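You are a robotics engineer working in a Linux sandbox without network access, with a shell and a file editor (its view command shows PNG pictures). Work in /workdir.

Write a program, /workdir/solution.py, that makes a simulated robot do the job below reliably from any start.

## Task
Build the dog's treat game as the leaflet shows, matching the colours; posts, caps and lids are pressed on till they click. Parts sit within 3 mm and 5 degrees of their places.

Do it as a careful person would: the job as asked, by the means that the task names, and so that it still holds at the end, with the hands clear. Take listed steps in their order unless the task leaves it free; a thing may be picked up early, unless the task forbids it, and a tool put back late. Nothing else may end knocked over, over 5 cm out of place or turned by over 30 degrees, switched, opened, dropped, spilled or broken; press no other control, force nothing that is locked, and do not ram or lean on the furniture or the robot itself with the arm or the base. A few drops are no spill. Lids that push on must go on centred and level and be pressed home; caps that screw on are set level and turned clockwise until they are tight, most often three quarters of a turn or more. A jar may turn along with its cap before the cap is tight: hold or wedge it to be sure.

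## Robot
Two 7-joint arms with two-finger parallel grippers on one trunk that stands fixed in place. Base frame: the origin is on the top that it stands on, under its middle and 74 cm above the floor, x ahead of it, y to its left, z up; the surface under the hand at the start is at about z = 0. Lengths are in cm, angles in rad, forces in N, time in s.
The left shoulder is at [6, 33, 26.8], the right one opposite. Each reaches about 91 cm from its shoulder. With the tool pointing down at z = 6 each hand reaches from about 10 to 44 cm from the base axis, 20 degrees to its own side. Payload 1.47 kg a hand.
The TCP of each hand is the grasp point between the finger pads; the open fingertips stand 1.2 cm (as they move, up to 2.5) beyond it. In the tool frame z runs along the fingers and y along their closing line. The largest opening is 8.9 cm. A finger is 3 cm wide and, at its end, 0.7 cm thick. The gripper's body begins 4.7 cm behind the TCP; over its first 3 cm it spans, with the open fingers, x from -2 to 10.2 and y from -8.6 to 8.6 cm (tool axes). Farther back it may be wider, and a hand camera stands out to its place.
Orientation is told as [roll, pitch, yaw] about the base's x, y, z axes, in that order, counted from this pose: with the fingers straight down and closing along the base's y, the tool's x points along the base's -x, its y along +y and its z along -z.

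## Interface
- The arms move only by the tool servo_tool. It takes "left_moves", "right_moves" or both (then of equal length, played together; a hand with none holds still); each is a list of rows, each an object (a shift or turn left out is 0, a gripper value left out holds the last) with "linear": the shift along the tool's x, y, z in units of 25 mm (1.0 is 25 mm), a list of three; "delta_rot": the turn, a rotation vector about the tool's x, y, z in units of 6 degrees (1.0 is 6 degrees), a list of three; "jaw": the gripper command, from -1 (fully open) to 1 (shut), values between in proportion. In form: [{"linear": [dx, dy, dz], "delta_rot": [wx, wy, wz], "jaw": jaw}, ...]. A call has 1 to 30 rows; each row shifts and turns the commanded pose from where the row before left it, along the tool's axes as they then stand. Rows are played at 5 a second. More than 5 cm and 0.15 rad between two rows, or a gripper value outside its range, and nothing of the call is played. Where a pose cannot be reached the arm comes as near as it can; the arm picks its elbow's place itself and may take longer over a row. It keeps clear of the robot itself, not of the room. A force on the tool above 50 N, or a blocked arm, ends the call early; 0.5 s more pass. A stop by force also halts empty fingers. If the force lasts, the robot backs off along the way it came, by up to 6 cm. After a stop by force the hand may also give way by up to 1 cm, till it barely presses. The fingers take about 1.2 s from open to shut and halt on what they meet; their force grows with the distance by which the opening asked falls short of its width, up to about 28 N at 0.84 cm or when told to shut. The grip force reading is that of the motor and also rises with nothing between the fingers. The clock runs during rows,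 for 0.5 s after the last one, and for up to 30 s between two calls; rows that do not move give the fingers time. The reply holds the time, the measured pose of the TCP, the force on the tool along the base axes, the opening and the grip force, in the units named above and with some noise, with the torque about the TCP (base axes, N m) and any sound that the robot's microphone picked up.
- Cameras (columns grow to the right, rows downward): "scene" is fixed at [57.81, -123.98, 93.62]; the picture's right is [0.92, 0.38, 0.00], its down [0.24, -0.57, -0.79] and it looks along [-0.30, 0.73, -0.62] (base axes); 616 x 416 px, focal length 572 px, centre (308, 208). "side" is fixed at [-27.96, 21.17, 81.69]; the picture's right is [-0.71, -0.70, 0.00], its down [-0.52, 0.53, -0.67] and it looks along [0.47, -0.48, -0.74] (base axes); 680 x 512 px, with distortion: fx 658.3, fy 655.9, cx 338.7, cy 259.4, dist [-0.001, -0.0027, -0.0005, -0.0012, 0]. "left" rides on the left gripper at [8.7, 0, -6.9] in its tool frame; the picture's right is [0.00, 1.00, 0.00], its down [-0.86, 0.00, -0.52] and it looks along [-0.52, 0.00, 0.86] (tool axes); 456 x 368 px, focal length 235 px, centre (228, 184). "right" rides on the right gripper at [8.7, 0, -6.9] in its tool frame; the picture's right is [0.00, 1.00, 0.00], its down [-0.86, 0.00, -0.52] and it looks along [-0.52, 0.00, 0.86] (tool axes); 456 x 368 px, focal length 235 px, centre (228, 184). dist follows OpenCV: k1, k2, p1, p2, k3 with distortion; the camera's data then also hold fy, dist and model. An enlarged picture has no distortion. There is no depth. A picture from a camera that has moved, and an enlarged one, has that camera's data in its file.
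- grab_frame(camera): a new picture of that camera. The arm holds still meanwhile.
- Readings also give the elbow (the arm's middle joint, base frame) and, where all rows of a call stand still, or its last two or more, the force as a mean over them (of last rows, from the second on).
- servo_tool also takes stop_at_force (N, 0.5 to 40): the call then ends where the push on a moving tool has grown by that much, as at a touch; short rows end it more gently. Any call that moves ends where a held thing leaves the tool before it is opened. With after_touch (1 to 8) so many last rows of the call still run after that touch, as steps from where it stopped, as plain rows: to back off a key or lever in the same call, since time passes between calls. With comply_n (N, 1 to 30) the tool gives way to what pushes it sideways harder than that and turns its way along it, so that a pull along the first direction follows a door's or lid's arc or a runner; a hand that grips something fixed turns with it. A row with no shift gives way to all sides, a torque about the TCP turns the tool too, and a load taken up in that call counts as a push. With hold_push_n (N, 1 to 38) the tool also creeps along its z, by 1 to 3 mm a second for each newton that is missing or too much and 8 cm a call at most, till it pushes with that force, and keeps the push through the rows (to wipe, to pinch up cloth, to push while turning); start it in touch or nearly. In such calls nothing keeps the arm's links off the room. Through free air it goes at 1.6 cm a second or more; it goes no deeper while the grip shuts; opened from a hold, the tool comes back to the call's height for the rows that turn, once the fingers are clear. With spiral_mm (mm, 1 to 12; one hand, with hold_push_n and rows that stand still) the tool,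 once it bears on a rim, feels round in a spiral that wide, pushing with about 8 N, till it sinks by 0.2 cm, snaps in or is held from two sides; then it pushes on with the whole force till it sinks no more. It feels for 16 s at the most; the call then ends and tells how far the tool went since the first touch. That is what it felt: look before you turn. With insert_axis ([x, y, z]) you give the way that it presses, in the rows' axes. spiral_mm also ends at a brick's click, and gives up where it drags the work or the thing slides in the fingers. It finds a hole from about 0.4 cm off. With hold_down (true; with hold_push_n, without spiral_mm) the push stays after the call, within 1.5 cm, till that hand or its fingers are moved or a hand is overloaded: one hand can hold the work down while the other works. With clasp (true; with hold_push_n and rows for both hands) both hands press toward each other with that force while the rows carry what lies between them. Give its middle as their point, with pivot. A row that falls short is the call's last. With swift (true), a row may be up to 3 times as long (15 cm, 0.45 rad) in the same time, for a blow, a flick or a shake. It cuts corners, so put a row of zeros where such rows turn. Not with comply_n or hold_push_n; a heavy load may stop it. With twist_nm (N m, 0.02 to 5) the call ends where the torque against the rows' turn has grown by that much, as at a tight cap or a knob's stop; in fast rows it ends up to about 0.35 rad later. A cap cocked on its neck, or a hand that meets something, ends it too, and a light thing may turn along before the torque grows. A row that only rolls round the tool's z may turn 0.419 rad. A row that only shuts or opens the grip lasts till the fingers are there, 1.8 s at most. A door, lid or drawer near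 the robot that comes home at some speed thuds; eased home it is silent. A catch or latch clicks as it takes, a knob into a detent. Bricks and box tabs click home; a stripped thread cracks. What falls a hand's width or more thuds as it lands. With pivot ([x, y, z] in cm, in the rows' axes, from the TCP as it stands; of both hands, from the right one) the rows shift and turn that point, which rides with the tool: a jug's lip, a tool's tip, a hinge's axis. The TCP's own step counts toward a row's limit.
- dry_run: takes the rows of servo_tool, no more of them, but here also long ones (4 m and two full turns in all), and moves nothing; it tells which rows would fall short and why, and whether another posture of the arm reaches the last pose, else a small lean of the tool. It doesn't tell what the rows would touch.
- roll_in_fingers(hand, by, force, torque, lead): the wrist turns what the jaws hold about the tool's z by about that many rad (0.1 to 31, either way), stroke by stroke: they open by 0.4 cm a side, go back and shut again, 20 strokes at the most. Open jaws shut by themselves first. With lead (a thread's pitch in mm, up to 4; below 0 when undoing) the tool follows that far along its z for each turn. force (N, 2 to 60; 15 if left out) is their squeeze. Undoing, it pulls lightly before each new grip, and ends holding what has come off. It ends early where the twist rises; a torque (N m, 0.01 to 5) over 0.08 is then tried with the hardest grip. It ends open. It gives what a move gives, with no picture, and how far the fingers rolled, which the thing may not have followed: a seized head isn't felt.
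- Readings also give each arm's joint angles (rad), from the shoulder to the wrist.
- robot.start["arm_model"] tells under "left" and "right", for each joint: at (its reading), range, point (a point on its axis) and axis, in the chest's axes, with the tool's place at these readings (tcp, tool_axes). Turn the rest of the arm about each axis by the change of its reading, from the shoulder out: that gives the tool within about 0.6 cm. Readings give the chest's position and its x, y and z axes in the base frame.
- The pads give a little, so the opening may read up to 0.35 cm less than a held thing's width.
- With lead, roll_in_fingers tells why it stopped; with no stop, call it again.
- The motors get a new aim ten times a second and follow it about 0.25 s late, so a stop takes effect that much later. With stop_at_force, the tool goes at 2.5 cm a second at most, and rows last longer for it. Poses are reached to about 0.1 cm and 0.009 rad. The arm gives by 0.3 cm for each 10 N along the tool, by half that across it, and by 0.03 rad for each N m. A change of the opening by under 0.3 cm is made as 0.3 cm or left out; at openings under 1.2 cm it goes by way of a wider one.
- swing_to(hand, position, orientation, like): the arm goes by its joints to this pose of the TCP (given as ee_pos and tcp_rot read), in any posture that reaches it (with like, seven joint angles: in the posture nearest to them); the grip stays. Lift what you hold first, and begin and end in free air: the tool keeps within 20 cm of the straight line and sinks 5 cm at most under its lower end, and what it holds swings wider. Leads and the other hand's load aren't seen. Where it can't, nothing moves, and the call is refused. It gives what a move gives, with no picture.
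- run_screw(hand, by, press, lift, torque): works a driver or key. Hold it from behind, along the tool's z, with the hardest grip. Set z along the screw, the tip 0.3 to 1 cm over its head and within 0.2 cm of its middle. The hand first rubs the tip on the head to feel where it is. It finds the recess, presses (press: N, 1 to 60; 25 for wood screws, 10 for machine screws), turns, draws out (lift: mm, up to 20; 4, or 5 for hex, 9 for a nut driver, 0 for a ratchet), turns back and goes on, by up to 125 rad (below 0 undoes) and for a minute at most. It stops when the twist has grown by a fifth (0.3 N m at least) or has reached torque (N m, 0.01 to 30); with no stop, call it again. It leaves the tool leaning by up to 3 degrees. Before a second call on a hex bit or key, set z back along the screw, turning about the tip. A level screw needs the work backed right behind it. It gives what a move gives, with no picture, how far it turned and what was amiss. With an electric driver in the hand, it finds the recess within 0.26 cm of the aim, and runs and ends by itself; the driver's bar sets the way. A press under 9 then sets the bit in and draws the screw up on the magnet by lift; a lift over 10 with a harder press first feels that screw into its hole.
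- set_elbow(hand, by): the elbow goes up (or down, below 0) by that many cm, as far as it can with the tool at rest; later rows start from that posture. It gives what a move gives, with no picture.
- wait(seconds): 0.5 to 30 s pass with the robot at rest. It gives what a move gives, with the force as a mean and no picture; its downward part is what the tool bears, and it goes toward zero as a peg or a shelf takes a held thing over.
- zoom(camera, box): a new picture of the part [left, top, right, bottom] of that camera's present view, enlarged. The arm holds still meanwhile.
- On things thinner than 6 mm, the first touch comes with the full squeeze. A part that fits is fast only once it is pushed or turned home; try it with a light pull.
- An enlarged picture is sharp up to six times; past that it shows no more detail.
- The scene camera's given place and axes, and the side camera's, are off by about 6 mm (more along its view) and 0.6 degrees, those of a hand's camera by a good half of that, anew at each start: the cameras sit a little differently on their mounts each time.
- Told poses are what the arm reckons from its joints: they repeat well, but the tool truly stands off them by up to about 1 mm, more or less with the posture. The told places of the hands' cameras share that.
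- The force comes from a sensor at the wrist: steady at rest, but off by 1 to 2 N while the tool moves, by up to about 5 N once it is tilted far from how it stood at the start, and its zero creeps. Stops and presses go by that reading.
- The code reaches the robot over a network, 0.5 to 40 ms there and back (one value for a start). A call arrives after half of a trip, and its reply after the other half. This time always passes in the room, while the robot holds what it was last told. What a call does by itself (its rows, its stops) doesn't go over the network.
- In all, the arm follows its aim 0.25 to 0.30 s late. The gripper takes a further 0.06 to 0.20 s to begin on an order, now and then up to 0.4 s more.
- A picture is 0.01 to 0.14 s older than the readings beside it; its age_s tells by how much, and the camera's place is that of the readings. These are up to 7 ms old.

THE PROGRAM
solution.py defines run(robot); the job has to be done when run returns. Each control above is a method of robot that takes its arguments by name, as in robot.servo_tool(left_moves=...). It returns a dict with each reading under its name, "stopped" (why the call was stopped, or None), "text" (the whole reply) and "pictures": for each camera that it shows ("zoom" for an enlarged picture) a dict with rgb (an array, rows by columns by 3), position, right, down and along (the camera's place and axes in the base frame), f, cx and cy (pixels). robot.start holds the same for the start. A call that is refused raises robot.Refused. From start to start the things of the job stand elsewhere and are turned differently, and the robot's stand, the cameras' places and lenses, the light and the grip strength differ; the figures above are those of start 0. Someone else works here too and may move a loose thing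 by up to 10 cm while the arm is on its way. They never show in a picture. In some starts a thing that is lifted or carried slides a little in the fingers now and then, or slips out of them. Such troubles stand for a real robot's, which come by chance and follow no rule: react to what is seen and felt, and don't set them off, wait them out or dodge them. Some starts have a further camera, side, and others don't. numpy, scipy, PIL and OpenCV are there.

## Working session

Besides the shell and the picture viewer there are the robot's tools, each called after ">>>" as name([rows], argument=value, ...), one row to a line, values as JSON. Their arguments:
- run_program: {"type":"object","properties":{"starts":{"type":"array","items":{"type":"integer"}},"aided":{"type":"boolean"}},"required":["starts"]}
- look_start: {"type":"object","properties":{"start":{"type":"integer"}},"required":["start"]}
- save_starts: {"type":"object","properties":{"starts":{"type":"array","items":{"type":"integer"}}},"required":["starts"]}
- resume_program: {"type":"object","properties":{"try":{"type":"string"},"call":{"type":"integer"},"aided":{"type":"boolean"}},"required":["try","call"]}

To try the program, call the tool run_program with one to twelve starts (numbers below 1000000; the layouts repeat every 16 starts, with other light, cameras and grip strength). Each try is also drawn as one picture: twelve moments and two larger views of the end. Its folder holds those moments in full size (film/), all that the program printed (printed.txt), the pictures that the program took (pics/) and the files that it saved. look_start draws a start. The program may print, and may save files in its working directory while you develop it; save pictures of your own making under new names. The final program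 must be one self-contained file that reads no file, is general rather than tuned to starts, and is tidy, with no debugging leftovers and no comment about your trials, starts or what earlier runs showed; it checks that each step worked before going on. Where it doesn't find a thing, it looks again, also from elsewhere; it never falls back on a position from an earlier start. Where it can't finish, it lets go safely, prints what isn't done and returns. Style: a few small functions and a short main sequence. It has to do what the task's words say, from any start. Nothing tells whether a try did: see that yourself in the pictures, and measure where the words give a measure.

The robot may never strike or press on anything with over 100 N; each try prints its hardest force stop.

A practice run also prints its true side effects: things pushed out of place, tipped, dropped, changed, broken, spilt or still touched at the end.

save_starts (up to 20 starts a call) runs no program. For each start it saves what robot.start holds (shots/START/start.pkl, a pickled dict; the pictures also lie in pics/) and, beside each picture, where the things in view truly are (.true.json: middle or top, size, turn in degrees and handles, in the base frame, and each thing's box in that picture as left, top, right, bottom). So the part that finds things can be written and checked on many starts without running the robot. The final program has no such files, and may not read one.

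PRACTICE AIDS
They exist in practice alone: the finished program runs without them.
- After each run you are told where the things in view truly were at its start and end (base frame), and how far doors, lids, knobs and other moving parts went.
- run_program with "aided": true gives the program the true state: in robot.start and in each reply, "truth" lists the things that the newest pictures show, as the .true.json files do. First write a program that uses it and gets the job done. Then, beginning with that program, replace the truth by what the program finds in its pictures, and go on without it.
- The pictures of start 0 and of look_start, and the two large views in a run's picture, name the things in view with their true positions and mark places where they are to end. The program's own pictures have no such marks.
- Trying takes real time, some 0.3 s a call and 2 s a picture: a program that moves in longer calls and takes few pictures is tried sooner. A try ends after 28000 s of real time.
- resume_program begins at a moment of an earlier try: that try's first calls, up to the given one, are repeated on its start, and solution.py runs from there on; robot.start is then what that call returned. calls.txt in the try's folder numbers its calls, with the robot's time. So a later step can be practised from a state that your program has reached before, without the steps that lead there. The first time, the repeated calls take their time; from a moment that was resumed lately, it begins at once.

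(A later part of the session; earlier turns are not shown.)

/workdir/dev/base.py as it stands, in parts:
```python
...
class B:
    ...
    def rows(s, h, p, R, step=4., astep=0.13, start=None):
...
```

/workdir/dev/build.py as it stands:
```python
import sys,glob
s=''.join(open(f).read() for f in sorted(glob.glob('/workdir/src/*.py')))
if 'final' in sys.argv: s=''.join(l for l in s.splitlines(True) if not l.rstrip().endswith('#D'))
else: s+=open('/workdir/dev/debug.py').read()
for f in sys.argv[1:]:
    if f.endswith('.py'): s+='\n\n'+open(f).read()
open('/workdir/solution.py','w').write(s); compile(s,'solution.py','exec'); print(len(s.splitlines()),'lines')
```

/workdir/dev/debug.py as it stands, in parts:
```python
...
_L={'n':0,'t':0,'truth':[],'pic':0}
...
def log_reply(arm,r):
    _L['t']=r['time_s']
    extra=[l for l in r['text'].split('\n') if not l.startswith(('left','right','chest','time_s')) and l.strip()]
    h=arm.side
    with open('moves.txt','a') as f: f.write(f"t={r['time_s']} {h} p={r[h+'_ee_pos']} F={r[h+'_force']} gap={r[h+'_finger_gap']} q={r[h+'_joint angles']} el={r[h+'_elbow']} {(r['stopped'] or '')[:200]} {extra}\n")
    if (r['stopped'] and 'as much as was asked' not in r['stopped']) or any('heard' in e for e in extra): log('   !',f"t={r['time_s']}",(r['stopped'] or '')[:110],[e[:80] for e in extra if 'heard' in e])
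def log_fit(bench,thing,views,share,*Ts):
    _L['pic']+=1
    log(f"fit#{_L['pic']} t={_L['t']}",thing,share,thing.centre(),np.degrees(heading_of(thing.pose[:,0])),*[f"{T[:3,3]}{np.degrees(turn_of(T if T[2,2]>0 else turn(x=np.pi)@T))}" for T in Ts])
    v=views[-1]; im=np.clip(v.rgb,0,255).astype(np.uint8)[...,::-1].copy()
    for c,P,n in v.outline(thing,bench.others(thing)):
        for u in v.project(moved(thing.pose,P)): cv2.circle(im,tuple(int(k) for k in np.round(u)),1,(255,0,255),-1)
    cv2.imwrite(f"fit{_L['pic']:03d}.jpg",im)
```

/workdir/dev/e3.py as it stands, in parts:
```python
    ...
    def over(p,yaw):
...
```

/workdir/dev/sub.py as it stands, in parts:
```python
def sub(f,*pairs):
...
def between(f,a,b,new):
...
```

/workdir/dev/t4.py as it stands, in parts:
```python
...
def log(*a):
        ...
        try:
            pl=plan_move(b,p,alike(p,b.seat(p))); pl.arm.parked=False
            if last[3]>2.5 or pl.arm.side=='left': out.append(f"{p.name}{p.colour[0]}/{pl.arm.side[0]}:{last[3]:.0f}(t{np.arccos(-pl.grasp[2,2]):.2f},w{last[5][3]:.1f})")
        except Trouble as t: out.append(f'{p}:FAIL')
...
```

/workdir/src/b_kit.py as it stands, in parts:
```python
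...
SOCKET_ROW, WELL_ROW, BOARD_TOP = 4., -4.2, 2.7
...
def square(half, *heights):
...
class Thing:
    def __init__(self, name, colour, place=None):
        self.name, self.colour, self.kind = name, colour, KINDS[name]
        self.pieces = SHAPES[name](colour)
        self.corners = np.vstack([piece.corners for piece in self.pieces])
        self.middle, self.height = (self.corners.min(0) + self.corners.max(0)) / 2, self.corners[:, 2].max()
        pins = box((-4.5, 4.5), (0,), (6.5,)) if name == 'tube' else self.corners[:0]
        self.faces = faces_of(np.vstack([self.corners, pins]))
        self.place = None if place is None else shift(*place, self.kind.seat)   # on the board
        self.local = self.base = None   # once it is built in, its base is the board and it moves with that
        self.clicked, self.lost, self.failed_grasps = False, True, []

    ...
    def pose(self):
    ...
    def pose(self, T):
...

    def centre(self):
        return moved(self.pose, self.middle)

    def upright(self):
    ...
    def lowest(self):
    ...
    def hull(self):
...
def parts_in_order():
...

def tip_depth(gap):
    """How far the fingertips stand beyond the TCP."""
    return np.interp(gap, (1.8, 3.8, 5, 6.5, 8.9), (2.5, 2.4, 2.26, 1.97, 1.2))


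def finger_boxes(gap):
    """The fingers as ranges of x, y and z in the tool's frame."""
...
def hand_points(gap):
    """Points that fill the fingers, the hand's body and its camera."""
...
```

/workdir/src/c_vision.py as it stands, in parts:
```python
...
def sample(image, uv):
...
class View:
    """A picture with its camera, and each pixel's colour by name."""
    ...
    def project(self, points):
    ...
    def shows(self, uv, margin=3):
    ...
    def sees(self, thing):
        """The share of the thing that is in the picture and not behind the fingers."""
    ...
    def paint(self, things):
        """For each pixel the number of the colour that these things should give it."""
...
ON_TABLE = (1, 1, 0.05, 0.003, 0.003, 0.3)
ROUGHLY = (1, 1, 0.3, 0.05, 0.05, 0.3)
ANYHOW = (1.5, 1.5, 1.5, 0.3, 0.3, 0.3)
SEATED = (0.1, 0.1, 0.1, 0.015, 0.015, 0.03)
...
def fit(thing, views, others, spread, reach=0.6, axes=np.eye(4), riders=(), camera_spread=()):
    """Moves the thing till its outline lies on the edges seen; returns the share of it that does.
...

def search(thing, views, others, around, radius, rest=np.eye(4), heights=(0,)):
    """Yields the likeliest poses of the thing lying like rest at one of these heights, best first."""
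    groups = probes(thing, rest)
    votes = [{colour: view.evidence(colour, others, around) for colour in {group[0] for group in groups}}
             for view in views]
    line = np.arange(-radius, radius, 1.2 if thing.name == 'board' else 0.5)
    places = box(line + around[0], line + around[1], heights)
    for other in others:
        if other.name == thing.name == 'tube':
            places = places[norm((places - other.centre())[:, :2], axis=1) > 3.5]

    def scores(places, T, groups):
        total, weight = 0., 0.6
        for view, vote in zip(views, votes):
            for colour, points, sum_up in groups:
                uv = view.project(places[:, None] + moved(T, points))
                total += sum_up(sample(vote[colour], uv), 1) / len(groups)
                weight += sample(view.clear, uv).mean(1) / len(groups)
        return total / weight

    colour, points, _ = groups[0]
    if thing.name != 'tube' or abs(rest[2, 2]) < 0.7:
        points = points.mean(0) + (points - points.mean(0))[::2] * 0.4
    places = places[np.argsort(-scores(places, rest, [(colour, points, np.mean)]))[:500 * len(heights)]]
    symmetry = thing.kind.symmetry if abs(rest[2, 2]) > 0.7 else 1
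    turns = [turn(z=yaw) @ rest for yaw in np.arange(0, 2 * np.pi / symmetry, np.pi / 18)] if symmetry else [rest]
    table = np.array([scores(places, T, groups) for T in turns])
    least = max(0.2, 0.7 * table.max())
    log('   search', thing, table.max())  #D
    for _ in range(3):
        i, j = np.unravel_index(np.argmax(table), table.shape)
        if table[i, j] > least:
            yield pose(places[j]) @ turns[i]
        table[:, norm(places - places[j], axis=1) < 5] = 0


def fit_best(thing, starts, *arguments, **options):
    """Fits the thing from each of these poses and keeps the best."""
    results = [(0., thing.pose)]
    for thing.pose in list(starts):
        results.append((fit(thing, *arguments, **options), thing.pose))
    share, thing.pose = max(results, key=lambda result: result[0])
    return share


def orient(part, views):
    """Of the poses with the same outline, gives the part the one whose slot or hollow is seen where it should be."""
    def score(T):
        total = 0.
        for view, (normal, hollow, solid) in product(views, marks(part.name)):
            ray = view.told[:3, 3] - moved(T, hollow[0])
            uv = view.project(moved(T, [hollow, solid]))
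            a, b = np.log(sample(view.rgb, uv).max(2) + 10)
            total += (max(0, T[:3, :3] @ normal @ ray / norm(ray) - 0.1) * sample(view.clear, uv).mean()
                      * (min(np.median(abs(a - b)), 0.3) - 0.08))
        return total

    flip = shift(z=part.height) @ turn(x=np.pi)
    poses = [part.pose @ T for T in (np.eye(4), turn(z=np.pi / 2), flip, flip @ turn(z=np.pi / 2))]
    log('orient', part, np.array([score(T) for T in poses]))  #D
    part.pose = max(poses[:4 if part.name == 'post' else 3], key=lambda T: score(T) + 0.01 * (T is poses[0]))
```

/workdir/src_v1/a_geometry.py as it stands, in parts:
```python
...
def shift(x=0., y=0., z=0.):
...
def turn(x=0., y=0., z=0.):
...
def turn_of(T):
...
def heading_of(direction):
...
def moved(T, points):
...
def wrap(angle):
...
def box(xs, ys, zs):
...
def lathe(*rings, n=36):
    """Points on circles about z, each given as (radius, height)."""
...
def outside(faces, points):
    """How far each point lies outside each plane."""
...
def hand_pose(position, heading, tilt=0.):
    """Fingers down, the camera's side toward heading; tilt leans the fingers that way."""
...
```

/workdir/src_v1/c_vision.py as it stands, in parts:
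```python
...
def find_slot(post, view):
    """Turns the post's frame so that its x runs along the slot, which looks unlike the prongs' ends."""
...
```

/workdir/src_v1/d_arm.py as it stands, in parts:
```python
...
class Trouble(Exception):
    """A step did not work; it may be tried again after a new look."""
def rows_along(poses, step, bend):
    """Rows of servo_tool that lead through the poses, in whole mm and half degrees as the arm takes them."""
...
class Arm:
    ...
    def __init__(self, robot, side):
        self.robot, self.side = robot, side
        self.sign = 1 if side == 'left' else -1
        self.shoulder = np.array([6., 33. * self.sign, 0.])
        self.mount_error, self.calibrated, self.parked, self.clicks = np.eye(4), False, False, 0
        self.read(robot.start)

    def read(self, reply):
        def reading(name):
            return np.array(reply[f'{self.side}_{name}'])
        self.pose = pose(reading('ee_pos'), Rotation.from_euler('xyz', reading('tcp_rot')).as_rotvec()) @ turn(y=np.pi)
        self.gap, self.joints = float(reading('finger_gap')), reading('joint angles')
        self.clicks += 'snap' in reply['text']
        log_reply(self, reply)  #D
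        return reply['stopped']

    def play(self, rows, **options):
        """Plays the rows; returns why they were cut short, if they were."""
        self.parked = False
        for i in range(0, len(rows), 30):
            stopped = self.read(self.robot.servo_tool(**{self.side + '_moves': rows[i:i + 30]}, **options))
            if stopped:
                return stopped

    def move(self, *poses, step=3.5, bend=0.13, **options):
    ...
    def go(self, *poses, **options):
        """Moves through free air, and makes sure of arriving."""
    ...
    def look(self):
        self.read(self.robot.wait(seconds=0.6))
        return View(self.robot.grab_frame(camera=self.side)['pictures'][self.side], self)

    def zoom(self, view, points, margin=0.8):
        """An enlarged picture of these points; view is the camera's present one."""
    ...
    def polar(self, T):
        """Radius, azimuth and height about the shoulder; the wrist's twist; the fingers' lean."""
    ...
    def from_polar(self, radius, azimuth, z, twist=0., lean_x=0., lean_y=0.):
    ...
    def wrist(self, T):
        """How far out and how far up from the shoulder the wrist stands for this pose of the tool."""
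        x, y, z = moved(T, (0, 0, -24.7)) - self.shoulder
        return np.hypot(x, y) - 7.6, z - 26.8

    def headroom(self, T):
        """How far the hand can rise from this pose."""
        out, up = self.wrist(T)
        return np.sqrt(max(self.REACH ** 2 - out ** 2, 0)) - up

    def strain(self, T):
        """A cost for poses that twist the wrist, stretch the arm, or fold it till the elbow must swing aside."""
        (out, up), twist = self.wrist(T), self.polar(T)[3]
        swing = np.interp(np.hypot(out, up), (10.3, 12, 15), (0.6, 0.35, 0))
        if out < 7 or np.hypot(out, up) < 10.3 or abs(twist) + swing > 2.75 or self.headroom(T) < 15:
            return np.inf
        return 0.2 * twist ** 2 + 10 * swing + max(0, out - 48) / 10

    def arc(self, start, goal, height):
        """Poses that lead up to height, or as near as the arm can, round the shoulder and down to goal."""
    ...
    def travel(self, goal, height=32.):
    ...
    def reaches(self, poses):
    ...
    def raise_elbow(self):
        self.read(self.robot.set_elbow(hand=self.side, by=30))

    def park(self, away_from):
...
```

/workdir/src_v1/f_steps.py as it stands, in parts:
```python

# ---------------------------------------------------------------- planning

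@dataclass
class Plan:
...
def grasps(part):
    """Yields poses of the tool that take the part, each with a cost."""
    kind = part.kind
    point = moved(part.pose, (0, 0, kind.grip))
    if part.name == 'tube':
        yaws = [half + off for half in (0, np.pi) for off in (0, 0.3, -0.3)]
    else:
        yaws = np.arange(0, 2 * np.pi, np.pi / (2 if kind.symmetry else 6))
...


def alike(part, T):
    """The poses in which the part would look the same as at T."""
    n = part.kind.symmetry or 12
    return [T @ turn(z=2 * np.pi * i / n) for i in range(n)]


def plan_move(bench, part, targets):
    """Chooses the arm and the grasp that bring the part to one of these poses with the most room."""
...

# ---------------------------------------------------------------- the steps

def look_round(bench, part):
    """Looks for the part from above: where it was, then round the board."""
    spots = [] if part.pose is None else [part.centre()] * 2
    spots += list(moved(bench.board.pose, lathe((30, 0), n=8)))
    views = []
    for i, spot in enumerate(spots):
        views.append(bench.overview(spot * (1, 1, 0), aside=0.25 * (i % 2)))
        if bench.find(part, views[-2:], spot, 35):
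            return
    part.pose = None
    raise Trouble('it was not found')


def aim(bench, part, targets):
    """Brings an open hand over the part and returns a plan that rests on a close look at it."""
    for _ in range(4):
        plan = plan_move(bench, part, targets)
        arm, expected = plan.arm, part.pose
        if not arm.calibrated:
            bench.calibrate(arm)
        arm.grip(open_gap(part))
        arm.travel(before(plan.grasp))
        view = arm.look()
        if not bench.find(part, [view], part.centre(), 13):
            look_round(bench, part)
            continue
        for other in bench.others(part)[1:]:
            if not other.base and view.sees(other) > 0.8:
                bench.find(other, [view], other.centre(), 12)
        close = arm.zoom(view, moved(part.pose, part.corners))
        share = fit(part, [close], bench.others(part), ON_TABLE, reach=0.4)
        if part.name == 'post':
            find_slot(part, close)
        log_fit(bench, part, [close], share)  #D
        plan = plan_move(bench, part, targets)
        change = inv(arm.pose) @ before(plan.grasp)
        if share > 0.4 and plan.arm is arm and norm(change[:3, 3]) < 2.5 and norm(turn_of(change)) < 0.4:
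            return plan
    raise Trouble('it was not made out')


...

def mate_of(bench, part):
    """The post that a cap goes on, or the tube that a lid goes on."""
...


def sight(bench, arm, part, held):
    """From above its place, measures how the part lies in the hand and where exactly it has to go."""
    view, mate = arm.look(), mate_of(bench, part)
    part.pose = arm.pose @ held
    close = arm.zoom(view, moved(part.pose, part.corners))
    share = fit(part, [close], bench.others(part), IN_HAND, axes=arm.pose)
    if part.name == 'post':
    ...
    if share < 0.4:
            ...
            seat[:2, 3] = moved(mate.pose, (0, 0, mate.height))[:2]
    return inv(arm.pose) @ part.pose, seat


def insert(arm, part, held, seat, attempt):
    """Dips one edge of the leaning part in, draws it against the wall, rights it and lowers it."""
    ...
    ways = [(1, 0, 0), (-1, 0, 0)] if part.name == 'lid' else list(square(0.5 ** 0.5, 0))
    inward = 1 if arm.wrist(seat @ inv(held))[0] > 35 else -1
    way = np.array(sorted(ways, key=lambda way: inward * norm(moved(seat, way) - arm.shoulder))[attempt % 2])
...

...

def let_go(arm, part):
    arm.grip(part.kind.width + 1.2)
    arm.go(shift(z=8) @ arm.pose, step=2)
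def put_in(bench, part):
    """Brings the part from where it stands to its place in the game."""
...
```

View /workdir/dev/a.png

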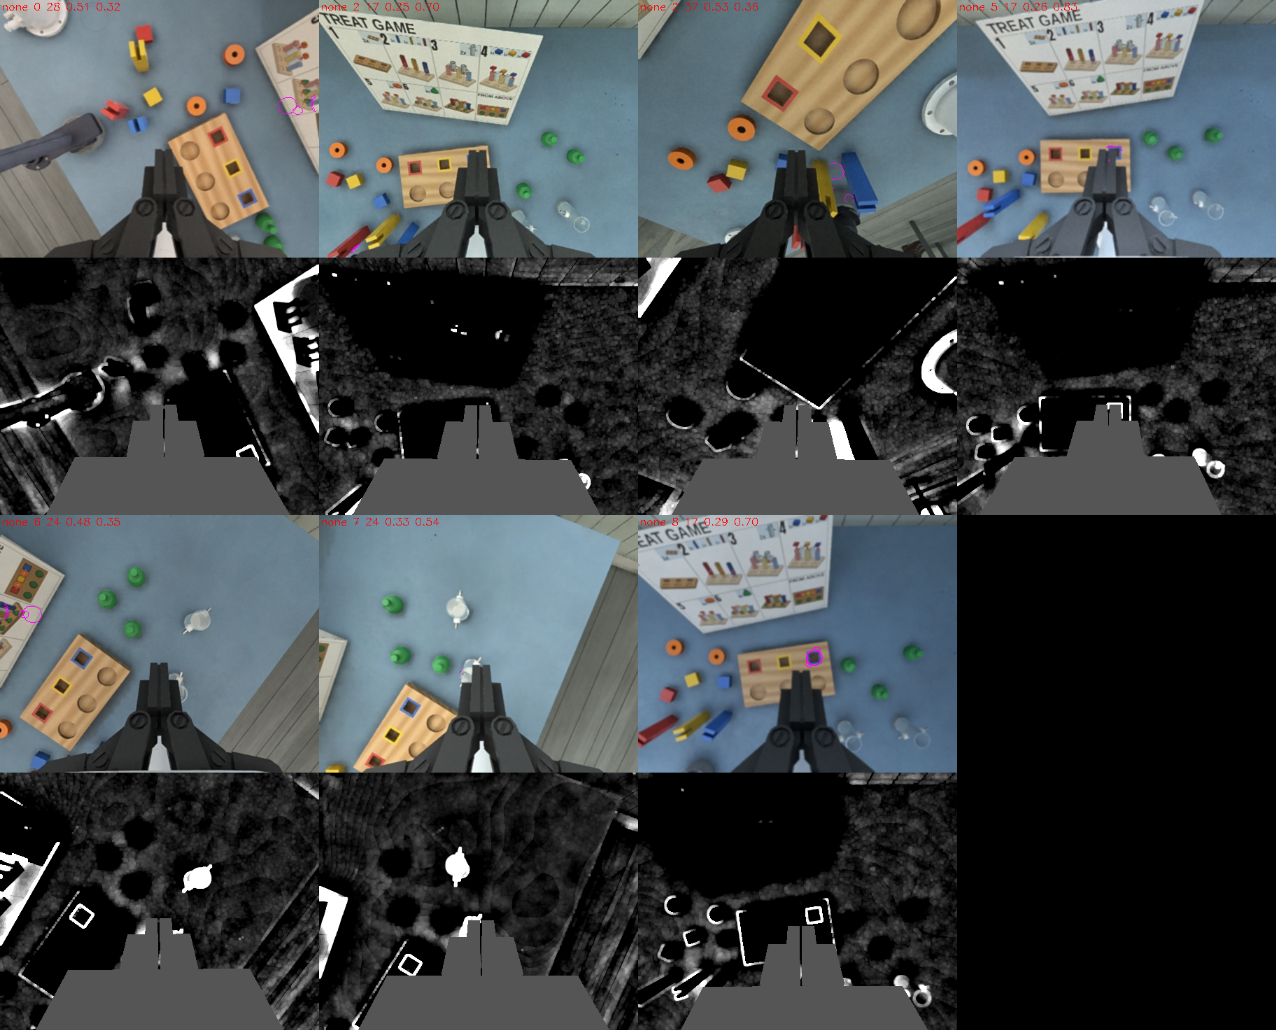

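```bash
cd /workdir && python3 - <<'E'
import sys; sys.path.insert(0,'dev')
from sub import *
sub('b_kit.py',("self.clicked, self.lost, self.failed_grasps = False, True, []","self.clicked, self.grasps_tried = False, []"),
("""    def centre(self):
""","""    def rest_on(self, base):
        self.base, self.pose = base, self.pose

    def centre(self):
"""))
sub('c_vision.py',("""        if other.name == thing.name == 'tube':
            places = places[norm((places - other.centre())[:, :2], axis=1) > 3.5]
""","""        places = places[outside(other.hull(), places + (0, 0, 1)).max(1) > 0.8]
"""),("[:500 * len(heights)]","[:500 * min(4, len(heights))]"))

sub('d_arm.py',
("""        self.mount_error, self.calibrated, self.parked, self.clicks = np.eye(4), False, False, 0
""","""        self.mount_error, self.calibrated, self.parked, self.clicks = np.eye(4), False, False, 0
        self.held = None    # the pose of what it holds, in the tool's frame
"""),
("""        return reply['stopped']

    def play(""","""
    def call(self, control, **arguments):
        \"\"\"Uses one of the robot's controls; returns why it was cut short, if it was.\"\"\"
        try:
            reply = getattr(self.robot, control)(**arguments)
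        except self.robot.Refused as refusal:
            raise Trouble(str(refusal)) from refusal
        self.read(reply)
        if self.held is not None and (self.gap < 1 or 'left the tool' in str(reply['stopped'])):
            self.held = None
            raise Trouble('it slipped out of the fingers')
        return reply['stopped']

    def play("""),
("""        \"\"\"Plays the rows; returns why they were cut short, if they were.\"\"\"
""",""),
("self.read(self.robot.servo_tool(**{self.side + '_moves': rows[i:i + 30]}, **options))","self.call('servo_tool', **{self.side + '_moves': rows[i:i + 30]}, **options)"),
("self.read(self.robot.wait(seconds=0.6))","self.call('wait', seconds=0.6)"),
("""        \"\"\"How far out and how far up from the shoulder the wrist stands for this pose of the tool.\"\"\"
        x, y, z = moved(T, (0, 0, -24.7)) - self.shoulder
        return np.hypot(x, y) - 7.6, z - 26.8
""","""        \"\"\"Where the wrist's middle joint stands for this pose of the tool.\"\"\"
        point, along = moved(T, (0, 0, -24.7)), T[:3, 2]
        inward = (self.shoulder - point) * (1, 1, 0)
        inward -= along * (inward @ along)
        return point + 7.6 * inward / norm(inward)

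    def stretch(self, T):
        \"\"\"How far out and how far up from the shoulder the wrist then is.\"\"\"
        x, y, z = moved(turn(z=-heading_of(T[:3, 3] - self.shoulder)), self.wrist(T) - self.shoulder)
        return np.sign(x) * np.hypot(x, y), z - 26.8
"""),
("out, up = self.wrist(T)","out, up = self.stretch(T)"),
("(out, up), twist = self.wrist(T)","(out, up), twist = self.stretch(T)"),
("""        self.read(self.robot.set_elbow(hand=self.side, by=30))
""","""        self.call('set_elbow', hand=self.side, by=30)

    def untangle(self):
        \"\"\"Swings back to the plain posture if the upper arm or the wrist has turned over.\"\"\"
        if max(abs(self.joints[[2, 4]])) > 1.7:
            azimuth = np.clip(self.polar(self.pose)[1], -1.5, 1.5)
            self.call('swing_to', hand=self.side, position=self.from_polar(38, azimuth, 42)[:3, 3].tolist(),
                      orientation=[0, 0, wrap(azimuth + np.pi)], like=[azimuth, -0.3, 0, 1.6, 0, 1.9, 0])
"""))
E
cat > src/e_bench.py <<'E'


# ---------------------------------------------------------------- what stands where

class Bench:
    """The arms, the kit as last seen, and the pictures that show which space is free."""

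    def __init__(self, robot):
        self.robot = robot
        self.arms = [Arm(robot, side) for side in ('left', 'right')]
        self.arm = self.arms[0]     # the one in use
        self.board, self.parts = Thing('board', 'wood'), parts_in_order()
        self.overviews = []

    def others(self, thing):
        return [other for other in (self.board, *self.parts) if other is not thing and other.pose is not None]

    def seat(self, part):
        return self.board.pose @ part.place

    def in_place(self, part, shift_limit, turn_limit):
        errors = [inv(T) @ part.pose @ shift(*part.middle) for T in alike(part, self.seat(part))]
        error = min(errors, key=lambda T: norm(turn_of(T)))
        log('error', part, error[:3, 3] - part.middle, np.degrees(turn_of(error)))  #D
        return (norm(error[:3, 3] - part.middle) < shift_limit
                and norm(turn_of(error)[:3 if part.kind.symmetry else 2]) < turn_limit)

    def use(self, arm):
        for other in self.arms:
            if other is not arm and not other.parked:
                self.arm = other
                other.park(self.board.centre())
        self.arm = arm
        return arm

    def overview(self, point, aside=0.):
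        """A picture of that spot from high above, from so far to the side."""
        def cost(arm):
            distance = arm.polar(pose(point))[0]
            return 0.2 * abs(distance - 36) + max(0, distance - 58) + 8 * arm.parked

        arm = self.use(min(self.arms, key=cost))
        distance, azimuth = arm.polar(pose(point))[:2]
        radius, lean = (np.interp(distance, (15, 30, 52, 72), v) for v in ((33, 37, 44, 60), (-0.1, 0.05, 0.45, 0.5)))
        arm.travel(arm.from_polar(radius, np.clip(azimuth + aside / (radius + 6), -2, 2), 36, 0, 0, -lean), 36)
        return arm.look()

    def close_ups(self, points):
        """Enlarged pictures of these points from two sides."""
        return [self.arm.zoom(view, points) for view in (self.overview(points.mean(0), aside) for aside in (-17, 17))]

    def fit_board(self, views, spread=ON_TABLE, **options):
        """Finds the board anew near where it was, with the posts and caps that are fast on it."""
        board = self.board
        board.pose = before = pose((*board.pose[:2, 3], 0), (0, 0, heading_of(board.pose[:, 0])))
        riders = [part for part in self.parts if part.clicked and part.name != 'lid']
        share = fit(board, views, self.others(board), spread, riders=riders, **options)
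        log_fit(self, board, views, share)  #D
        if share < 0.55:
            board.pose = before
        return share >= 0.55

    def look_at_board(self):
        view = self.overview(self.board.centre())
        if not self.fit_board([view], spread=ROUGHLY, reach=2):
            self.board.pose = next(search(self.board, [view], [], self.board.centre(), 25), self.board.pose)
            if not self.fit_board([view], spread=ROUGHLY, reach=2):
                raise Trouble('the board was not made out')
        return view

    def calibrate(self, arm):
        """Finds how the hand's camera sits on its mount, from pictures of the board."""
        arm.grip(0)
        views = []
        for x, twist in ((-8, -1.5), (8, -1.5), (0, 0), (8, 1.5), (-8, 1.5)):
            spot = self.board.pose @ shift(x, 2, BOARD_TOP)
            arm.travel(arm.from_polar(*arm.polar(spot)[:2], 21, twist), 21 if views else 32)
            views.append(arm.look())
            views.append(arm.zoom(views[-1], moved(spot, square(5, 0))))
        if not self.fit_board(views, spread=(1, 1, 0.01, 0.001, 0.001, 0.1), reach=1.2,
                              camera_spread=(0.4, 0.4, 0.4, 0.01, 0.01, 0.01)):
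            arm.mount_error = np.eye(4)
            raise Trouble('the board is not where it was')
        arm.calibrated = True
        log('mount', arm.mount_error[:3, 3], np.degrees(turn_of(arm.mount_error)))  #D

    def find(self, part, views, around, radius):
        """Looks for a loose part where it was, or standing near by; it keeps its old pose if it is not seen."""
        before, others = part.pose, self.others(part)
        starts = [] if before is None else [before]
        starts += [T @ turn(z=yaw) for T in search(part, views, others, around, radius)
                   for yaw in ((0, 0.5, -0.5) if part.name == 'post' else (0,))]
        views = [view for view in views if view.arm.calibrated] or views
        share = fit_best(part, starts, views, others, ON_TABLE)
        log('find', part, share, None if part.pose is None else part.centre())  #D
        if share < 0.45:
            part.pose = before
        return share >= 0.45

    def unseen(self, points):
        """The share of these points that no overview showed to be free."""
        return np.mean(sum(sample(view.free, view.project(points)) for view in self.overviews) < 0.5)

    def crowding(self, arm, T, gap, part):
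        """A cost for how near the hand comes to other things, and to space that was not seen to be free."""
        points = moved(T, hand_points(gap))
        if arm.wrist(T)[2] < 22:
            points = np.vstack([points, arm.wrist(T) + box(*[(-4, 0, 4)] * 3)])
        cost = np.inf if points[:, 2].min() < 0.1 else 0.
        for other in self.others(part):
            near = points[norm(points - other.centre(), axis=1) < norm(other.corners - other.middle, axis=1).max() + 3]
            if len(near):
                room = outside(other.hull(), near).max(1).min()
                cost += 2 * max(0, 1.5 - room) ** 2 + 30 * (room < 0.2)
        points = points[points[:, 2] < 27][::3]
        return cost + (20 * self.unseen(points) if len(points) else 0)


def find_board(bench):
    """Looks out from both hands and from the fixed cameras, turning further till the board shows."""
    robot, board, views = bench.robot, bench.board, []
    for arm in bench.arms:
        arm.move(shift(z=np.clip(34 - arm.pose[2, 3], 0, max(0, arm.headroom(arm.pose)))) @ arm.pose)
        arm.grip(0)
    for azimuth in (0, 0.6, -0.4):
        for bench.arm in bench.arms:
            bench.arm.travel(bench.arm.from_polar(33, azimuth * bench.arm.sign, 45, 0, 0, -0.54), 42)
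            bench.arm.raise_elbow()
            views.append(bench.arm.look())
        views += [View(robot.grab_frame(camera=name)['pictures'][name])
                  for name in ('scene', 'side') if name in robot.start['pictures']]
        board.pose = next(search(board, views, [], np.array([35, 0, 0]), 75, least=0.35), None)
        if board.pose is not None:
            return views
    raise Trouble('the board was not found')


def survey(bench):
    """Finds the board and the parts round it."""
    views = find_board(bench)
    views += [bench.overview(moved(bench.board.pose, (x, -4, 0))) for x in (28, -28)]
    views.append(bench.look_at_board())
    bench.calibrate(bench.arm)
    for part in bench.parts:
        bench.find(part, [view for view in views if view.arm], bench.board.centre(), 60)
    for view in views:
        table = cv2.morphologyEx(view.maps['table'], cv2.MORPH_OPEN, np.ones((5, 5)))
        view.free = np.maximum(table, cv2.dilate(np.float32(view.paint(bench.others(None)) > 0), np.ones((7, 7))))
    bench.overviews = views


def examine(bench, part, view):
    """Makes out from two more sides how the part lies that was glimpsed in this view."""
    views = [view] + bench.close_ups(part.centre() + square(norm(part.corners - part.middle, axis=1).max() + 3, -3, 3))
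    others, starts = bench.others(part), [part.pose]
    for rest in part.rests():
        starts += list(search(part, views, others, part.centre(), 6, rest, np.arange(0, 15, 0.9)))[:1]
    starts += [T @ turn(x=lean) for T in starts[1:] for lean in (0.35, -0.35) if part.name != 'tube']
    fit_best(part, starts, views, others, ANYHOW, reach=1.2)
    share = fit(part, views, others, ANYHOW)
    orient(part, views[1:])
    log_fit(bench, part, views, share, part.pose)  #D
    if part.lowest() < 0.4:
        part.pose = shift(z=-part.lowest()) @ part.pose
    return share > 0.45


def locate(bench, part):
    """Looks for a part that may lie anywhere and anyhow: first where it was, then round the board."""
    bench.arm.grip(0)
    bench.look_at_board()
    part.rest_on(None)
    last = bench.seat(part) if part.pose is None else part.pose
    ring = moved(bench.board.pose, np.vstack([(0, 0, 0), lathe((28, 0), n=6), lathe((50, 0), n=8)]))
    ring = [spot for spot in ring if not bench.unseen(spot[None])]
    for spot in [last[:3, 3] * (1, 1, 0), *sorted(ring, key=lambda spot: norm(spot - last[:3, 3]))]:
        view, others = bench.overview(spot), bench.others(part)
        starts = [T for rest in part.rests() for T in search(part, [view], others, spot, 35, rest, (0, BOARD_TOP, 14))]
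        if (fit_best(part, [bench.seat(part), *starts], [view], others, ON_TABLE) > 0.3
                and examine(bench, part, view)):
            break
    else:
        part.pose = last
        raise Trouble('it was not found')
    if bench.in_place(part, 0.5, 0.1):
        part.rest_on(bench.board)
    else:
        part.clicked = False
E
python3 - <<'E'
import sys; sys.path.insert(0,'/workdir/dev')
from sub import *
sub('c_vision.py',("rest=np.eye(4), heights=(0,)):","rest=np.eye(4), heights=(0,), least=0.2):"),("least = max(0.2, 0.7","least = max(least, 0.7"))
between('c_vision.py','def fit_best(','def orient(','''def fit_best(thing, starts, views, *arguments, **options):
    """Fits the thing from each of these poses and keeps the best; one that is mostly hidden counts less."""
    results = [(0., thing.pose)]
    for thing.pose in starts:
        share = fit(thing, views, *arguments, **options)
        results.append((share * min(1, max(view.sees(thing) for view in views) / 0.6), thing.pose))
    share, thing.pose = max(results, key=lambda result: result[0])
    return share


''')
sub('b_kit.py',('''def tip_depth(gap):''','''def alike(part, T):
    """The poses in which the part would look the same as at T."""
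    n = part.kind.symmetry or 12
    return [T @ turn(z=2 * np.pi * i / n) for i in range(n)]


def tip_depth(gap):'''))
E
cat > src/f_plan.py <<'E'


# ---------------------------------------------------------------- planning

@dataclass
class Plan:
    arm: Arm
    grasp: np.ndarray       # the tool's pose at the part
    release: np.ndarray     # the tool's pose at the part's new place
    final: bool             # whether that is its place in the game, or a stop on the table


def hold(part):
    """The width between the fingers and the height down to which they take the part."""
    return (5., 0.25) if part.name == 'cup' and not part.upright() else (part.kind.width, part.kind.grip)


def tilt_of(up):
    """The tilt of the hand at which this direction in the tool's frame points up."""
    return np.arctan2(up[0], -up[2])


def lowest_tip(T, gap):
    return moved(T, box(*finger_boxes(gap)[0]))[:, 2].min()


def grasps(part):
    """Yields poses of the tool that take the part, each with a cost."""
    width, grip = hold(part)
    frame = part.pose
    if frame[2, 2] < -0.7 and part.name != 'cup':
        frame = frame @ shift(z=part.height) @ turn(x=np.pi)
    if part.name == 'tube':
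        yaws = [half + off for half in (0, np.pi) for off in (0, 0.3, -0.3)]
    else:
        yaws = np.arange(0, 2 * np.pi, np.pi / (2 if part.kind.symmetry else 6))
        yaws += 0 if part.kind.symmetry or abs(frame[2, 2]) > 0.99 else heading_of(frame[2])
    for yaw, tilt in product(yaws, np.array([0, 0.15, -0.15, 0.3, -0.3, 0.45, -0.52, 0.6, 0.75, 1.05])):
        T = frame @ turn(z=yaw) @ hand_pose((0, 0, 0), 0)
        angle = wrap(tilt - tilt_of(T[2]))
        if abs(T[2, 1]) > 0.5 or abs(angle) > 2.2:
            continue
        tips = (1.2 * np.sin(angle), 0, grip + 1.4 * abs(np.sin(angle)) + max(0, -np.cos(angle)))
        T = frame @ turn(z=yaw) @ hand_pose(tips, 0, angle) @ shift(z=-tip_depth(width))
        T = shift(z=max(0, part.lowest() + 0.15 - lowest_tip(T, width))) @ T
        repeats = sum(norm((T - old)[:3, :3]) < 0.5 and norm((T - old)[:3, 3]) < 2.5 for old in part.grasps_tried)
        yield T, 10 * abs(tilt) + 10 * abs(T[2, 1]) + 2 * abs(np.sin(2 * yaw)) * (part.name == 'tube') + 4 * repeats


def into_game(bench, part, arm, grasp):
    """The poses of the tool that put the part, so grasped, in its place, each with a cost."""
    held = inv(grasp) @ part.pose
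    if not part.upright() or abs(tilt_of(held[:, 2])) > 0.8:
        return []
    return [(T @ inv(held), 0) for T in alike(part, bench.seat(part))]


def free_spots(bench, part, arm):
    """Yields radius and azimuth of spots on the table where the arm can set the part down, each with a cost."""
    seat = bench.seat(part)[:3, 3]
    builder = min(bench.arms, key=lambda other: norm(other.shoulder - seat))
    for radius, azimuth in product((30, 36, 42, 49, 55), np.arange(-1.6, 1.7, 0.16)):
        spot = arm.from_polar(radius, azimuth, 0)[:3, 3]
        room = min(outside(other.hull(), spot + (0, 0, 1)).max() for other in bench.others(part))
        if room > 5 and not bench.unseen(spot + lathe((0, 0), (4, 0), (8, 0), n=8)):
            yield radius, azimuth, (max(0, 10 - room) + 0.05 * norm(spot - part.centre()) + 0.05 * norm(spot - seat)
                                    + max(0, norm(spot - builder.shoulder) - 56))


def onto_table(bench, part, arm, grasp, spots):
    """Yields poses of the tool that set the part down, turned toward upright as far as the hand can, with costs."""
    held, now = inv(grasp) @ part.pose, tilt_of(grasp[2])
    needed = wrap(tilt_of(held[:, 2]) - now)
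    for turned in (needed, 0, np.pi / 2, -np.pi / 2):
        tilt, left = now + turned, abs(wrap(needed - turned))
        T = hand_pose((0, 0, 0), 0, tilt)
        height = -moved(T @ held, part.corners)[:, 2].min()
        fall = max(0, 0.15 - height - lowest_tip(T, hold(part)[0]))
        if -1.1 < tilt < 1.3 and fall < 0.8 and (turned == needed or left < abs(needed) + 0.01 > 0.5):
            for radius, azimuth, cost in spots:
                if radius >= 30 + 18 * tilt:
                    yield (arm.from_polar(radius, azimuth, height + fall, 0, 0, -tilt),
                           cost + 12 * left + 5 * fall + 2 * abs(tilt))


def cheapest(bench, part, arm, releases):
    """The best few of these poses of the tool, with their whole costs."""
    options = sorted(((T, cost + arm.strain(T)) for T, cost in releases), key=lambda option: option[1])[:24]
    options = [(T, cost + bench.crowding(arm, T, hold(part)[0] + 1, part)) for T, cost in options if cost < np.inf]
    return sorted([option for option in options if option[1] < np.inf], key=lambda option: option[1])[:3]


def plans(bench, part, final):
    """Ways to move the part, the one with the most room and the least strain first."""
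    takes = [(cost + arm.strain(T) + 3 * arm.parked, arm, T) for T, cost in grasps(part) for arm in bench.arms]
    spots = {arm: [] if final else list(free_spots(bench, part, arm)) for arm in bench.arms}
    options = []
    for cost, arm, grasp in sorted(takes, key=lambda take: take[0]):
        enough = min([total + 10 for total, _ in options], default=np.inf)
        if cost < enough:
            cost += bench.crowding(arm, grasp, hold(part)[0] + 2, part)
        if cost < enough:
            releases = into_game(bench, part, arm, grasp) if final else onto_table(bench, part, arm, grasp, spots[arm])
            options += [(cost + more, Plan(arm, grasp, T, final)) for T, more in cheapest(bench, part, arm, releases)]
    for total, plan in options: plan.total = total  #D
    return [plan for _, plan in sorted(options, key=lambda option: option[0])[:25]]


def plan_move(bench, part):
    """Plans to take the part to its place or, where no hand can do that, to stand it on a better spot."""
    for final in (True, False):
        for plan in plans(bench, part, final):
            arm = bench.use(plan.arm)
            if arm.reaches([*arm.arc(arm.pose, before(plan.grasp), 32), plan.grasp,
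                            *arm.arc(plan.grasp, plan.release, 30)]):
                log('plan', part, arm.side, plan.total, final, arm.polar(plan.grasp), arm.polar(plan.release))  #D
                return plan
            log('no reach', arm.side, plan.total, arm.polar(plan.grasp), arm.polar(plan.release))  #D
    raise Trouble('no hand can move it')


def before(grasp):
    return grasp @ shift(z=-9)
E
git mv 2>/dev/null; mv src/f_steps.py src/g_steps.py; python3 - <<'E'
import sys; sys.path.insert(0,'/workdir/dev')
from sub import *
between('g_steps.py','\n\n# ---------------------------------------------------------------- planning','def mate_of','''

# ---------------------------------------------------------------- the steps

def aim(bench, part):
    """Brings an open hand over the part and returns a plan that rests on a close look at it."""
    plan = plan_move(bench, part)
    for _ in range(4):
        arm = plan.arm
        if not arm.calibrated:
            bench.calibrate(arm)
        arm.grip(hold(part)[0] + 2)
        arm.travel(before(plan.grasp))
        view = arm.look()
        if not bench.find(part, [view], part.centre(), 13):
            raise Trouble('it is not where it was')
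        for other in bench.others(part)[1:]:
            if not other.base and view.sees(other) > 0.8:
                bench.find(other, [view], other.centre(), 12)
        close = arm.zoom(view, moved(part.pose, part.corners))
        share = fit(part, [close], bench.others(part), ON_TABLE, reach=0.4)
        orient(part, [close])
        log_fit(bench, part, [close], share)  #D
        plan = plan_move(bench, part)
        change = inv(arm.pose) @ before(plan.grasp)
        if share > 0.4 and plan.arm is arm and norm(change[:3, 3]) < 2.5 and norm(turn_of(change)) < 0.4:
            return plan
    raise Trouble('it was not made out')


def pick(bench, part, plan):
    """Takes the part, if a last look still shows it between the fingers, and lifts it a little."""
    arm, (width, grip), expected = plan.arm, hold(part), part.pose
    part.grasps_tried.append(plan.grasp)
    arm.grip(width + 2)
    arm.go(before(plan.grasp))
    arm.go(plan.grasp @ shift(z=-4), stop_at_force=6)
    share = fit(part, [arm.look()], bench.others(part), ON_TABLE)
    change, part.pose = norm(part.centre() - moved(expected, part.middle)), expected
    log('last look', share, change)  #D
    if share < 0.3 or change > 0.6:
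        raise Trouble('it is not where it was')
    arm.go(plan.grasp, step=0.5, stop_at_force=5)
    arm.grip(0)
    if abs(arm.gap - width) > 0.45:
        raise Trouble(f'the fingers closed to {arm.gap:.1f} cm')
    held = inv(arm.pose) @ part.pose
    arm.held = shift(y=-moved(held, (0, 0, grip + 1))[1]) @ held
    if arm.move(shift(z=3) @ arm.pose, step=1, stop_at_force=8):
        arm.held = None
        raise Trouble('it is stuck')


def carry(bench, part, goal):
    """Carries the part just high enough to clear the kit, and higher where the way was not seen to be free."""
    arm = bench.arm
    height = 17 + norm(moved(arm.held, part.corners), axis=1).max()
    if any(bench.crowding(arm, T, part.kind.width, part) > 1 for T in arm.arc(arm.pose, goal, height)[:-1]):
        height = 33
    log('carry', height)  #D
    try:
        arm.travel(goal, height)
    finally:
        part.pose = pose(arm.pose[:3, 3] * (1, 1, 0)) if arm.held is None else arm.pose @ arm.held


def let_go(arm, part, room):
    part.pose, arm.held = arm.pose @ arm.held, None
    arm.grip(arm.gap + room)
    arm.go(arm.pose @ shift(z=-4), shift(z=4) @ arm.pose @ shift(z=-4.5), step=2)


def set_down(bench, part, release):
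    arm = bench.arm
    carry(bench, part, shift(z=8) @ release)
    arm.raise_elbow()
    arm.go(shift(z=1.5) @ release, step=2, stop_at_force=6)
    arm.move(shift(z=-0.3) @ release, step=0.2, stop_at_force=2.5)
    log('set down', (arm.pose - release)[:3, 3], arm.joints)  #D
    let_go(arm, part, 1.6)
    rests = [T @ shift(*part.middle) @ flip @ shift(*-part.middle) for T in part.rests() for flip in (np.eye(4),)]  #D
    if part.pose[2, 2] > 0.8:
        part.pose = pose(part.centre() * (1, 1, 0), (0, 0, heading_of(part.pose[:, 0])))
    part.pose = shift(z=-part.lowest()) @ part.pose


''')
sub('g_steps.py',
("    rests = [T @ shift(*part.middle) @ flip @ shift(*-part.middle) for T in part.rests() for flip in (np.eye(4),)]  #D\n",""),
("def sight(bench, arm, part, held):","def sight(bench, part):"),
("""    view, mate = arm.look(), mate_of(bench, part)
    part.pose = arm.pose @ held
""","""    arm, mate = bench.arm, mate_of(bench, part)
    view = arm.look()
    part.pose = arm.pose @ arm.held
"""),
("""    if part.name == 'post':
        find_slot(part, close)
    log_fit(bench, part, [close], share, inv(arm.pose) @ part.pose, held)  #D
    if share < 0.4:
        raise Trouble('it was not made out in the hand')
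""","""    if part.name == 'post':
        orient(part, [close])
    log_fit(bench, part, [close], share, inv(arm.pose) @ part.pose, arm.held)  #D
    if share < 0.4 or not part.upright():
        raise Trouble('it was not made out in the hand')
    arm.held = inv(arm.pose) @ part.pose
"""),
("    return inv(arm.pose) @ part.pose, seat\n","    return seat\n"),
("def insert(arm, part, held, seat, attempt):","def insert(arm, part, seat, attempt):"),
("    kind = part.kind\n    if kind.symmetry:","    kind, held = part.kind, arm.held\n    if kind.symmetry:"),
("arm.wrist(seat @ inv(held))[0]","arm.stretch(seat @ inv(held))[0]"))
between('g_steps.py','def let_go(arm, part):\n    arm.grip(part.kind.width + 1.2)',None,'''def put_in(bench, part, release):
    """Brings the held part to its place in the game."""
    arm, clicks = bench.arm, bench.arm.clicks
    back = release[:3, 2] / release[2, 2] if part.kind.press_gap else np.array([0, 0, 1])
    above = shift(*back * part.kind.hover) @ shift(z=part.kind.depth) @ release
    carry(bench, part, above)
    for attempt in range(4):
        if insert(arm, part, sight(bench, part), attempt):
            part.base, part.clicked = bench.board, arm.clicks > clicks
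            return let_go(arm, part, 1.2)
        arm.go(shift(z=above[2, 3] - arm.pose[2, 3]) @ arm.pose, above, step=2)
    raise Trouble('it did not go in')


def press_home(bench, part):
    """Presses on the part with the fingertips, harder each time, till it clicks."""
    arm, gap, clicks = bench.arm, part.kind.press_gap, bench.arm.clicks
    top = np.r_[moved(part.pose, (0, 0, part.height))[:2], part.kind.seat + part.height]
    row = heading_of(bench.board.pose[:, 0])
    quarter = np.pi / 2 * round(wrap(heading_of(arm.pose[:, 0]) - row) / (np.pi / 2))
    home = hand_pose(top + (0, 0, tip_depth(gap)), row + quarter)
    arm.grip(gap)
    arm.travel(shift(z=2) @ home, arm.pose[2, 3])
    for force in (22, 32, 40):
        arm.move(shift(z=-1.8) @ home, step=0.2, stop_at_force=force)
        log('pressed', force, arm.pose[2, 3] - home[2, 3], arm.clicks - clicks)  #D
        if arm.clicks > clicks:
            part.clicked = True
            break
    arm.go(shift(z=6) @ home, step=2)


def seen_in_place(bench, part, views):
    part.pose = seat = min(alike(part, bench.seat(part)), key=lambda T: norm(T - part.pose))
    share = fit(part, views, bench.others(part), SEATED, reach=0.4)
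    log_fit(bench, part, views, share)  #D
    good, part.pose = share > 0.5 and bench.in_place(part, 0.3, np.radians(5)), seat
    return good


def build_in(bench, part):
    """Puts the part in its place, standing it up on the table first if need be, and checks it there."""
    for _ in range(6):
        if not part.base:
            plan = aim(bench, part)
            pick(bench, part, plan)
            (put_in if plan.final else set_down)(bench, part, plan.release)
    if not part.base:
        raise Trouble('it did not stand up')
    if part.kind.press_gap and not part.clicked:
        press_home(bench, part)
    arm = bench.arm
    view = arm.look()
    bench.fit_board([view])
    if not seen_in_place(bench, part, [arm.zoom(view, moved(bench.seat(part), part.corners))]):
        raise Trouble('it does not sit in its place')
    if part.kind.press_gap and not part.clicked:
        raise Trouble('it did not click')
    arm.go(shift(z=max(0, 26 - arm.pose[2, 3])) @ arm.pose)
    arm.raise_elbow()


def withdraw(bench, part):
    """After trouble: frees the hand, setting down what it still holds, and lifts it clear."""
    arm = bench.arm
    arm.call('wait', seconds=1.5)
    if arm.held is None and 0.5 < arm.gap < 7:
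        arm.grip(arm.gap + 1.5)
    if arm.pose[2, 3] < 28:
        back = arm.pose @ shift(z=-4 * (arm.held is None))
        arm.move(back, shift(z=min(31 - back[2, 3], arm.headroom(back))) @ back, step=2)
    arm.untangle()
    arm.raise_elbow()
    if arm.held is not None:
        part.pose = arm.pose @ arm.held
        releases = onto_table(bench, part, arm, arm.pose, list(free_spots(bench, part, arm)))
        for release, _ in cheapest(bench, part, arm, releases):
            if arm.reaches(arm.arc(arm.pose, release, 30)):
                return set_down(bench, part, release)
        raise Trouble('there is no free spot to set it down')


def persist(bench, step, part=None, tries=8):
    """Does the step, starting afresh after any trouble; tells whether it got done."""
    for attempt in range(tries):
        try:
            if attempt:
                withdraw(bench, part)
            if part and (attempt or part.pose is None):
                locate(bench, part)
            step(bench, part) if part else step(bench)
            return True
        except Trouble as trouble:
            print(f'{part or "the kit"}: {trouble}')
            log('TROUBLE', part, trouble)  #D
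    return False


def out_of_place(bench):
    """The caps, lids and cups that a last look from two sides does not show in their places."""
    bench.arm.grip(0)
    views = bench.close_ups(moved(bench.board.pose, box((-14.5, 14.5), (-8.5, 8.5), (0, 14))))
    bench.fit_board(views)
    return [part for part in bench.parts if part.name in ('cap', 'lid', 'cup') and not seen_in_place(bench, part, views)]


def run(robot):
    bench = Bench(robot)
    persist(bench, survey, tries=3)
    for part in bench.parts:
        log('=====', part)  #D
        if not persist(bench, build_in, part):
            return
    log('out of place', out_of_place(bench))
    for arm in bench.arms:
        arm.park(bench.board.centre())
''')
s=open('/workdir/dev/t4.py').read()
s=s.replace("plan_move(b,p,alike(p,b.seat(p)))","plan_move(b,p)").replace("last[5][3]","last[6][3]")
open('/workdir/dev/t4.py','w').write(s)
E
python3 dev/build.py && (python3 dev/t4.py 0 1 2 3 4 5 6 7 & python3 dev/t4.py 8 9 10 11 12 13 14 15; wait)
```

```text
1266 lines
0 cupg/r:7(t0.00,w2.3) cupg/r:6(t0.30,w-1.4) 12s
1 cupg/r:3(t0.00,w2.5) 12s
2 tubep/r:3(t0.15,w1.1) cupg/r:4(t0.00,w2.2) cupg/r:6(t0.30,w-1.5) 10s
3 postr/l:5(t0.00,w0.7) posty/l:6(t0.45,w0.8) postb/l:0(t0.00,w0.9) tubep/l:0(t0.00,w0.7) tubep/r:4(t0.00,w-0.6) capr/l:6(t0.00,w0.7) capy/l:7(t0.45,w0.8) capb/l:3(tnan,w0.9) lido/l:4(t0.15,w0.7) lido/l:9(t0.60,w0.9) cupg/l:2(t0.00,w1.6) cupg/l:2(t0.15,w1.7) cupg/l:2(t0.00,w1.9) 19s
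4 cupg/r:3(t0.00,w2.0) cupg/r:9(t0.00,w1.4) cupg/r:5(t0.30,w-1.2) 12s
5 cupg/r:3(t0.00,w2.2) cupg/r:3(t0.00,w-2.6) 14s
6 tubep/r:3(t0.15,w1.2) cupg/r:3(t0.00,w2.4) 15s
7 cupg/r:4(t0.30,w1.2) cupg/r:10(t0.75,w-1.4) 13s
8 cupg/r:3(t0.00,w2.6) 10s
9 cupg/r:3(t0.00,w-2.5) 15s
10 cupg/r:7(t0.60,w-1.5) cupg/r:7(t0.52,w-1.4) 15s
11 13s
12 cupg/r:8(t0.60,w-1.5) cupg/r:7(t0.45,w1.8) 17s
13 cupg/r:4(t0.30,w1.4) cupg/r:10(t0.75,w1.5) 12s
14 cupg/r:7(t0.60,w-1.6) cupg/r:8(t0.52,w-1.3) 10s
15 cupg/r:4(t0.00,w2.5) 18s/workdir/dev/t4.py:23: RuntimeWarning: invalid value encountered in arccos
  if last[3]>2.5 or pl.arm.side=='left': out.append(f"{p.name}{p.colour[0]}/{pl.arm.side[0]}:{last[3]:.0f}(t{np.arccos(-pl.grasp[2,2]):.2f},w{last[6][3]:.1f})")
```

```bash
cd /workdir && python3 - <<'E'
s=open('dev/debug.py').read()
s=s.replace("    _L['t']=r['time_s']\n","    _L['t']=r['time_s']; _L['truth']=r.get('truth') or _L['truth']\n")
s=s.replace("    v=views[-1]; im=","""    if thing.name!='board' and _L['truth'] and len(views)==3:
        t=min(_L['truth'],key=lambda t:norm(thing.centre()-t['centre'])); log('    truth',t['name'],thing.centre()-t['centre'],t['tilt'],round(np.degrees(np.arccos(np.clip(thing.pose[2,2],-1,1)))))
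    v=views[-1]; im=""")
s=s.replace("if not l.startswith(('left','right','chest','time_s')) and l.strip()]","if not l.startswith(('left','right','chest','time_s','truth','stopped')) and l.strip()]")
open('dev/debug.py','w').write(s)
E
cat > dev/x3.py <<'E'
# practice only: opens the fingers in mid-carry
CHANCE=0.4
_carry=carry; _done=set(); _rng=[None]
def carry(bench,part,goal):
    if _rng[0] is None: _rng[0]=np.random.default_rng(int(abs(bench.robot.start['pictures']['scene']['position'][0])*1000)+SEED)
    rng=_rng[0]; arm=bench.arm
    if id(part) not in _done:
        _done.add(id(part))
        if rng.random()<CHANCE:
            poses=arm.arc(arm.pose,goal,17+norm(moved(arm.held,part.corners),axis=1).max())
            rows=rows_along([arm.pose,*poses],3.5,0.13)
            n=int(rng.integers(0,len(rows))); rows=(rows+[{}]*3)[:n+2]; rows[n]=dict(rows[n],jaw=float(1-2*(arm.gap+1.5)/8.9))
            arm.held=None; arm.play(rows); arm.call('wait',seconds=0.5); arm.grip(0)
            log('DROP',part,n,arm.pose[:3,3]); part.pose=pose(arm.pose[:3,3]*(1,1,0))
            raise Trouble('test drop')
    _carry(bench,part,goal)
SEED=0
E
python3 dev/build.py dev/x3.py
cat > dev/brief.sh <<'E'
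#!/bin/bash
# brief.sh run [starts]: the story of each try in a few lines
r=$1; shift
for d in $( [ $# -gt 0 ] && for s in "$@"; do echo runs/${r}_start$s; done || ls -d runs/${r}_start* ); do
echo "## $d  $(grep -c '=====' $d/log.txt) parts  $(tail -1 $d/calls.txt)"
grep -E "DROP|TROUBLE|truth|False \[|out of place|no reach|   ! " $d/log.txt | grep -v "heard: snap" | grep -v "t=[0-9.]*  \['heard: thud" | sed -E 's/stopped in row [0-9]+ //; s/; the commanded.*//; s/ +/ /g' | cut -c1-150 | uniq
grep -A3 Traceback $d/printed.txt >/dev/null && tail -4 $d/printed.txt
done
E
chmod +x dev/brief.sh
```

```text
1287 lines
```

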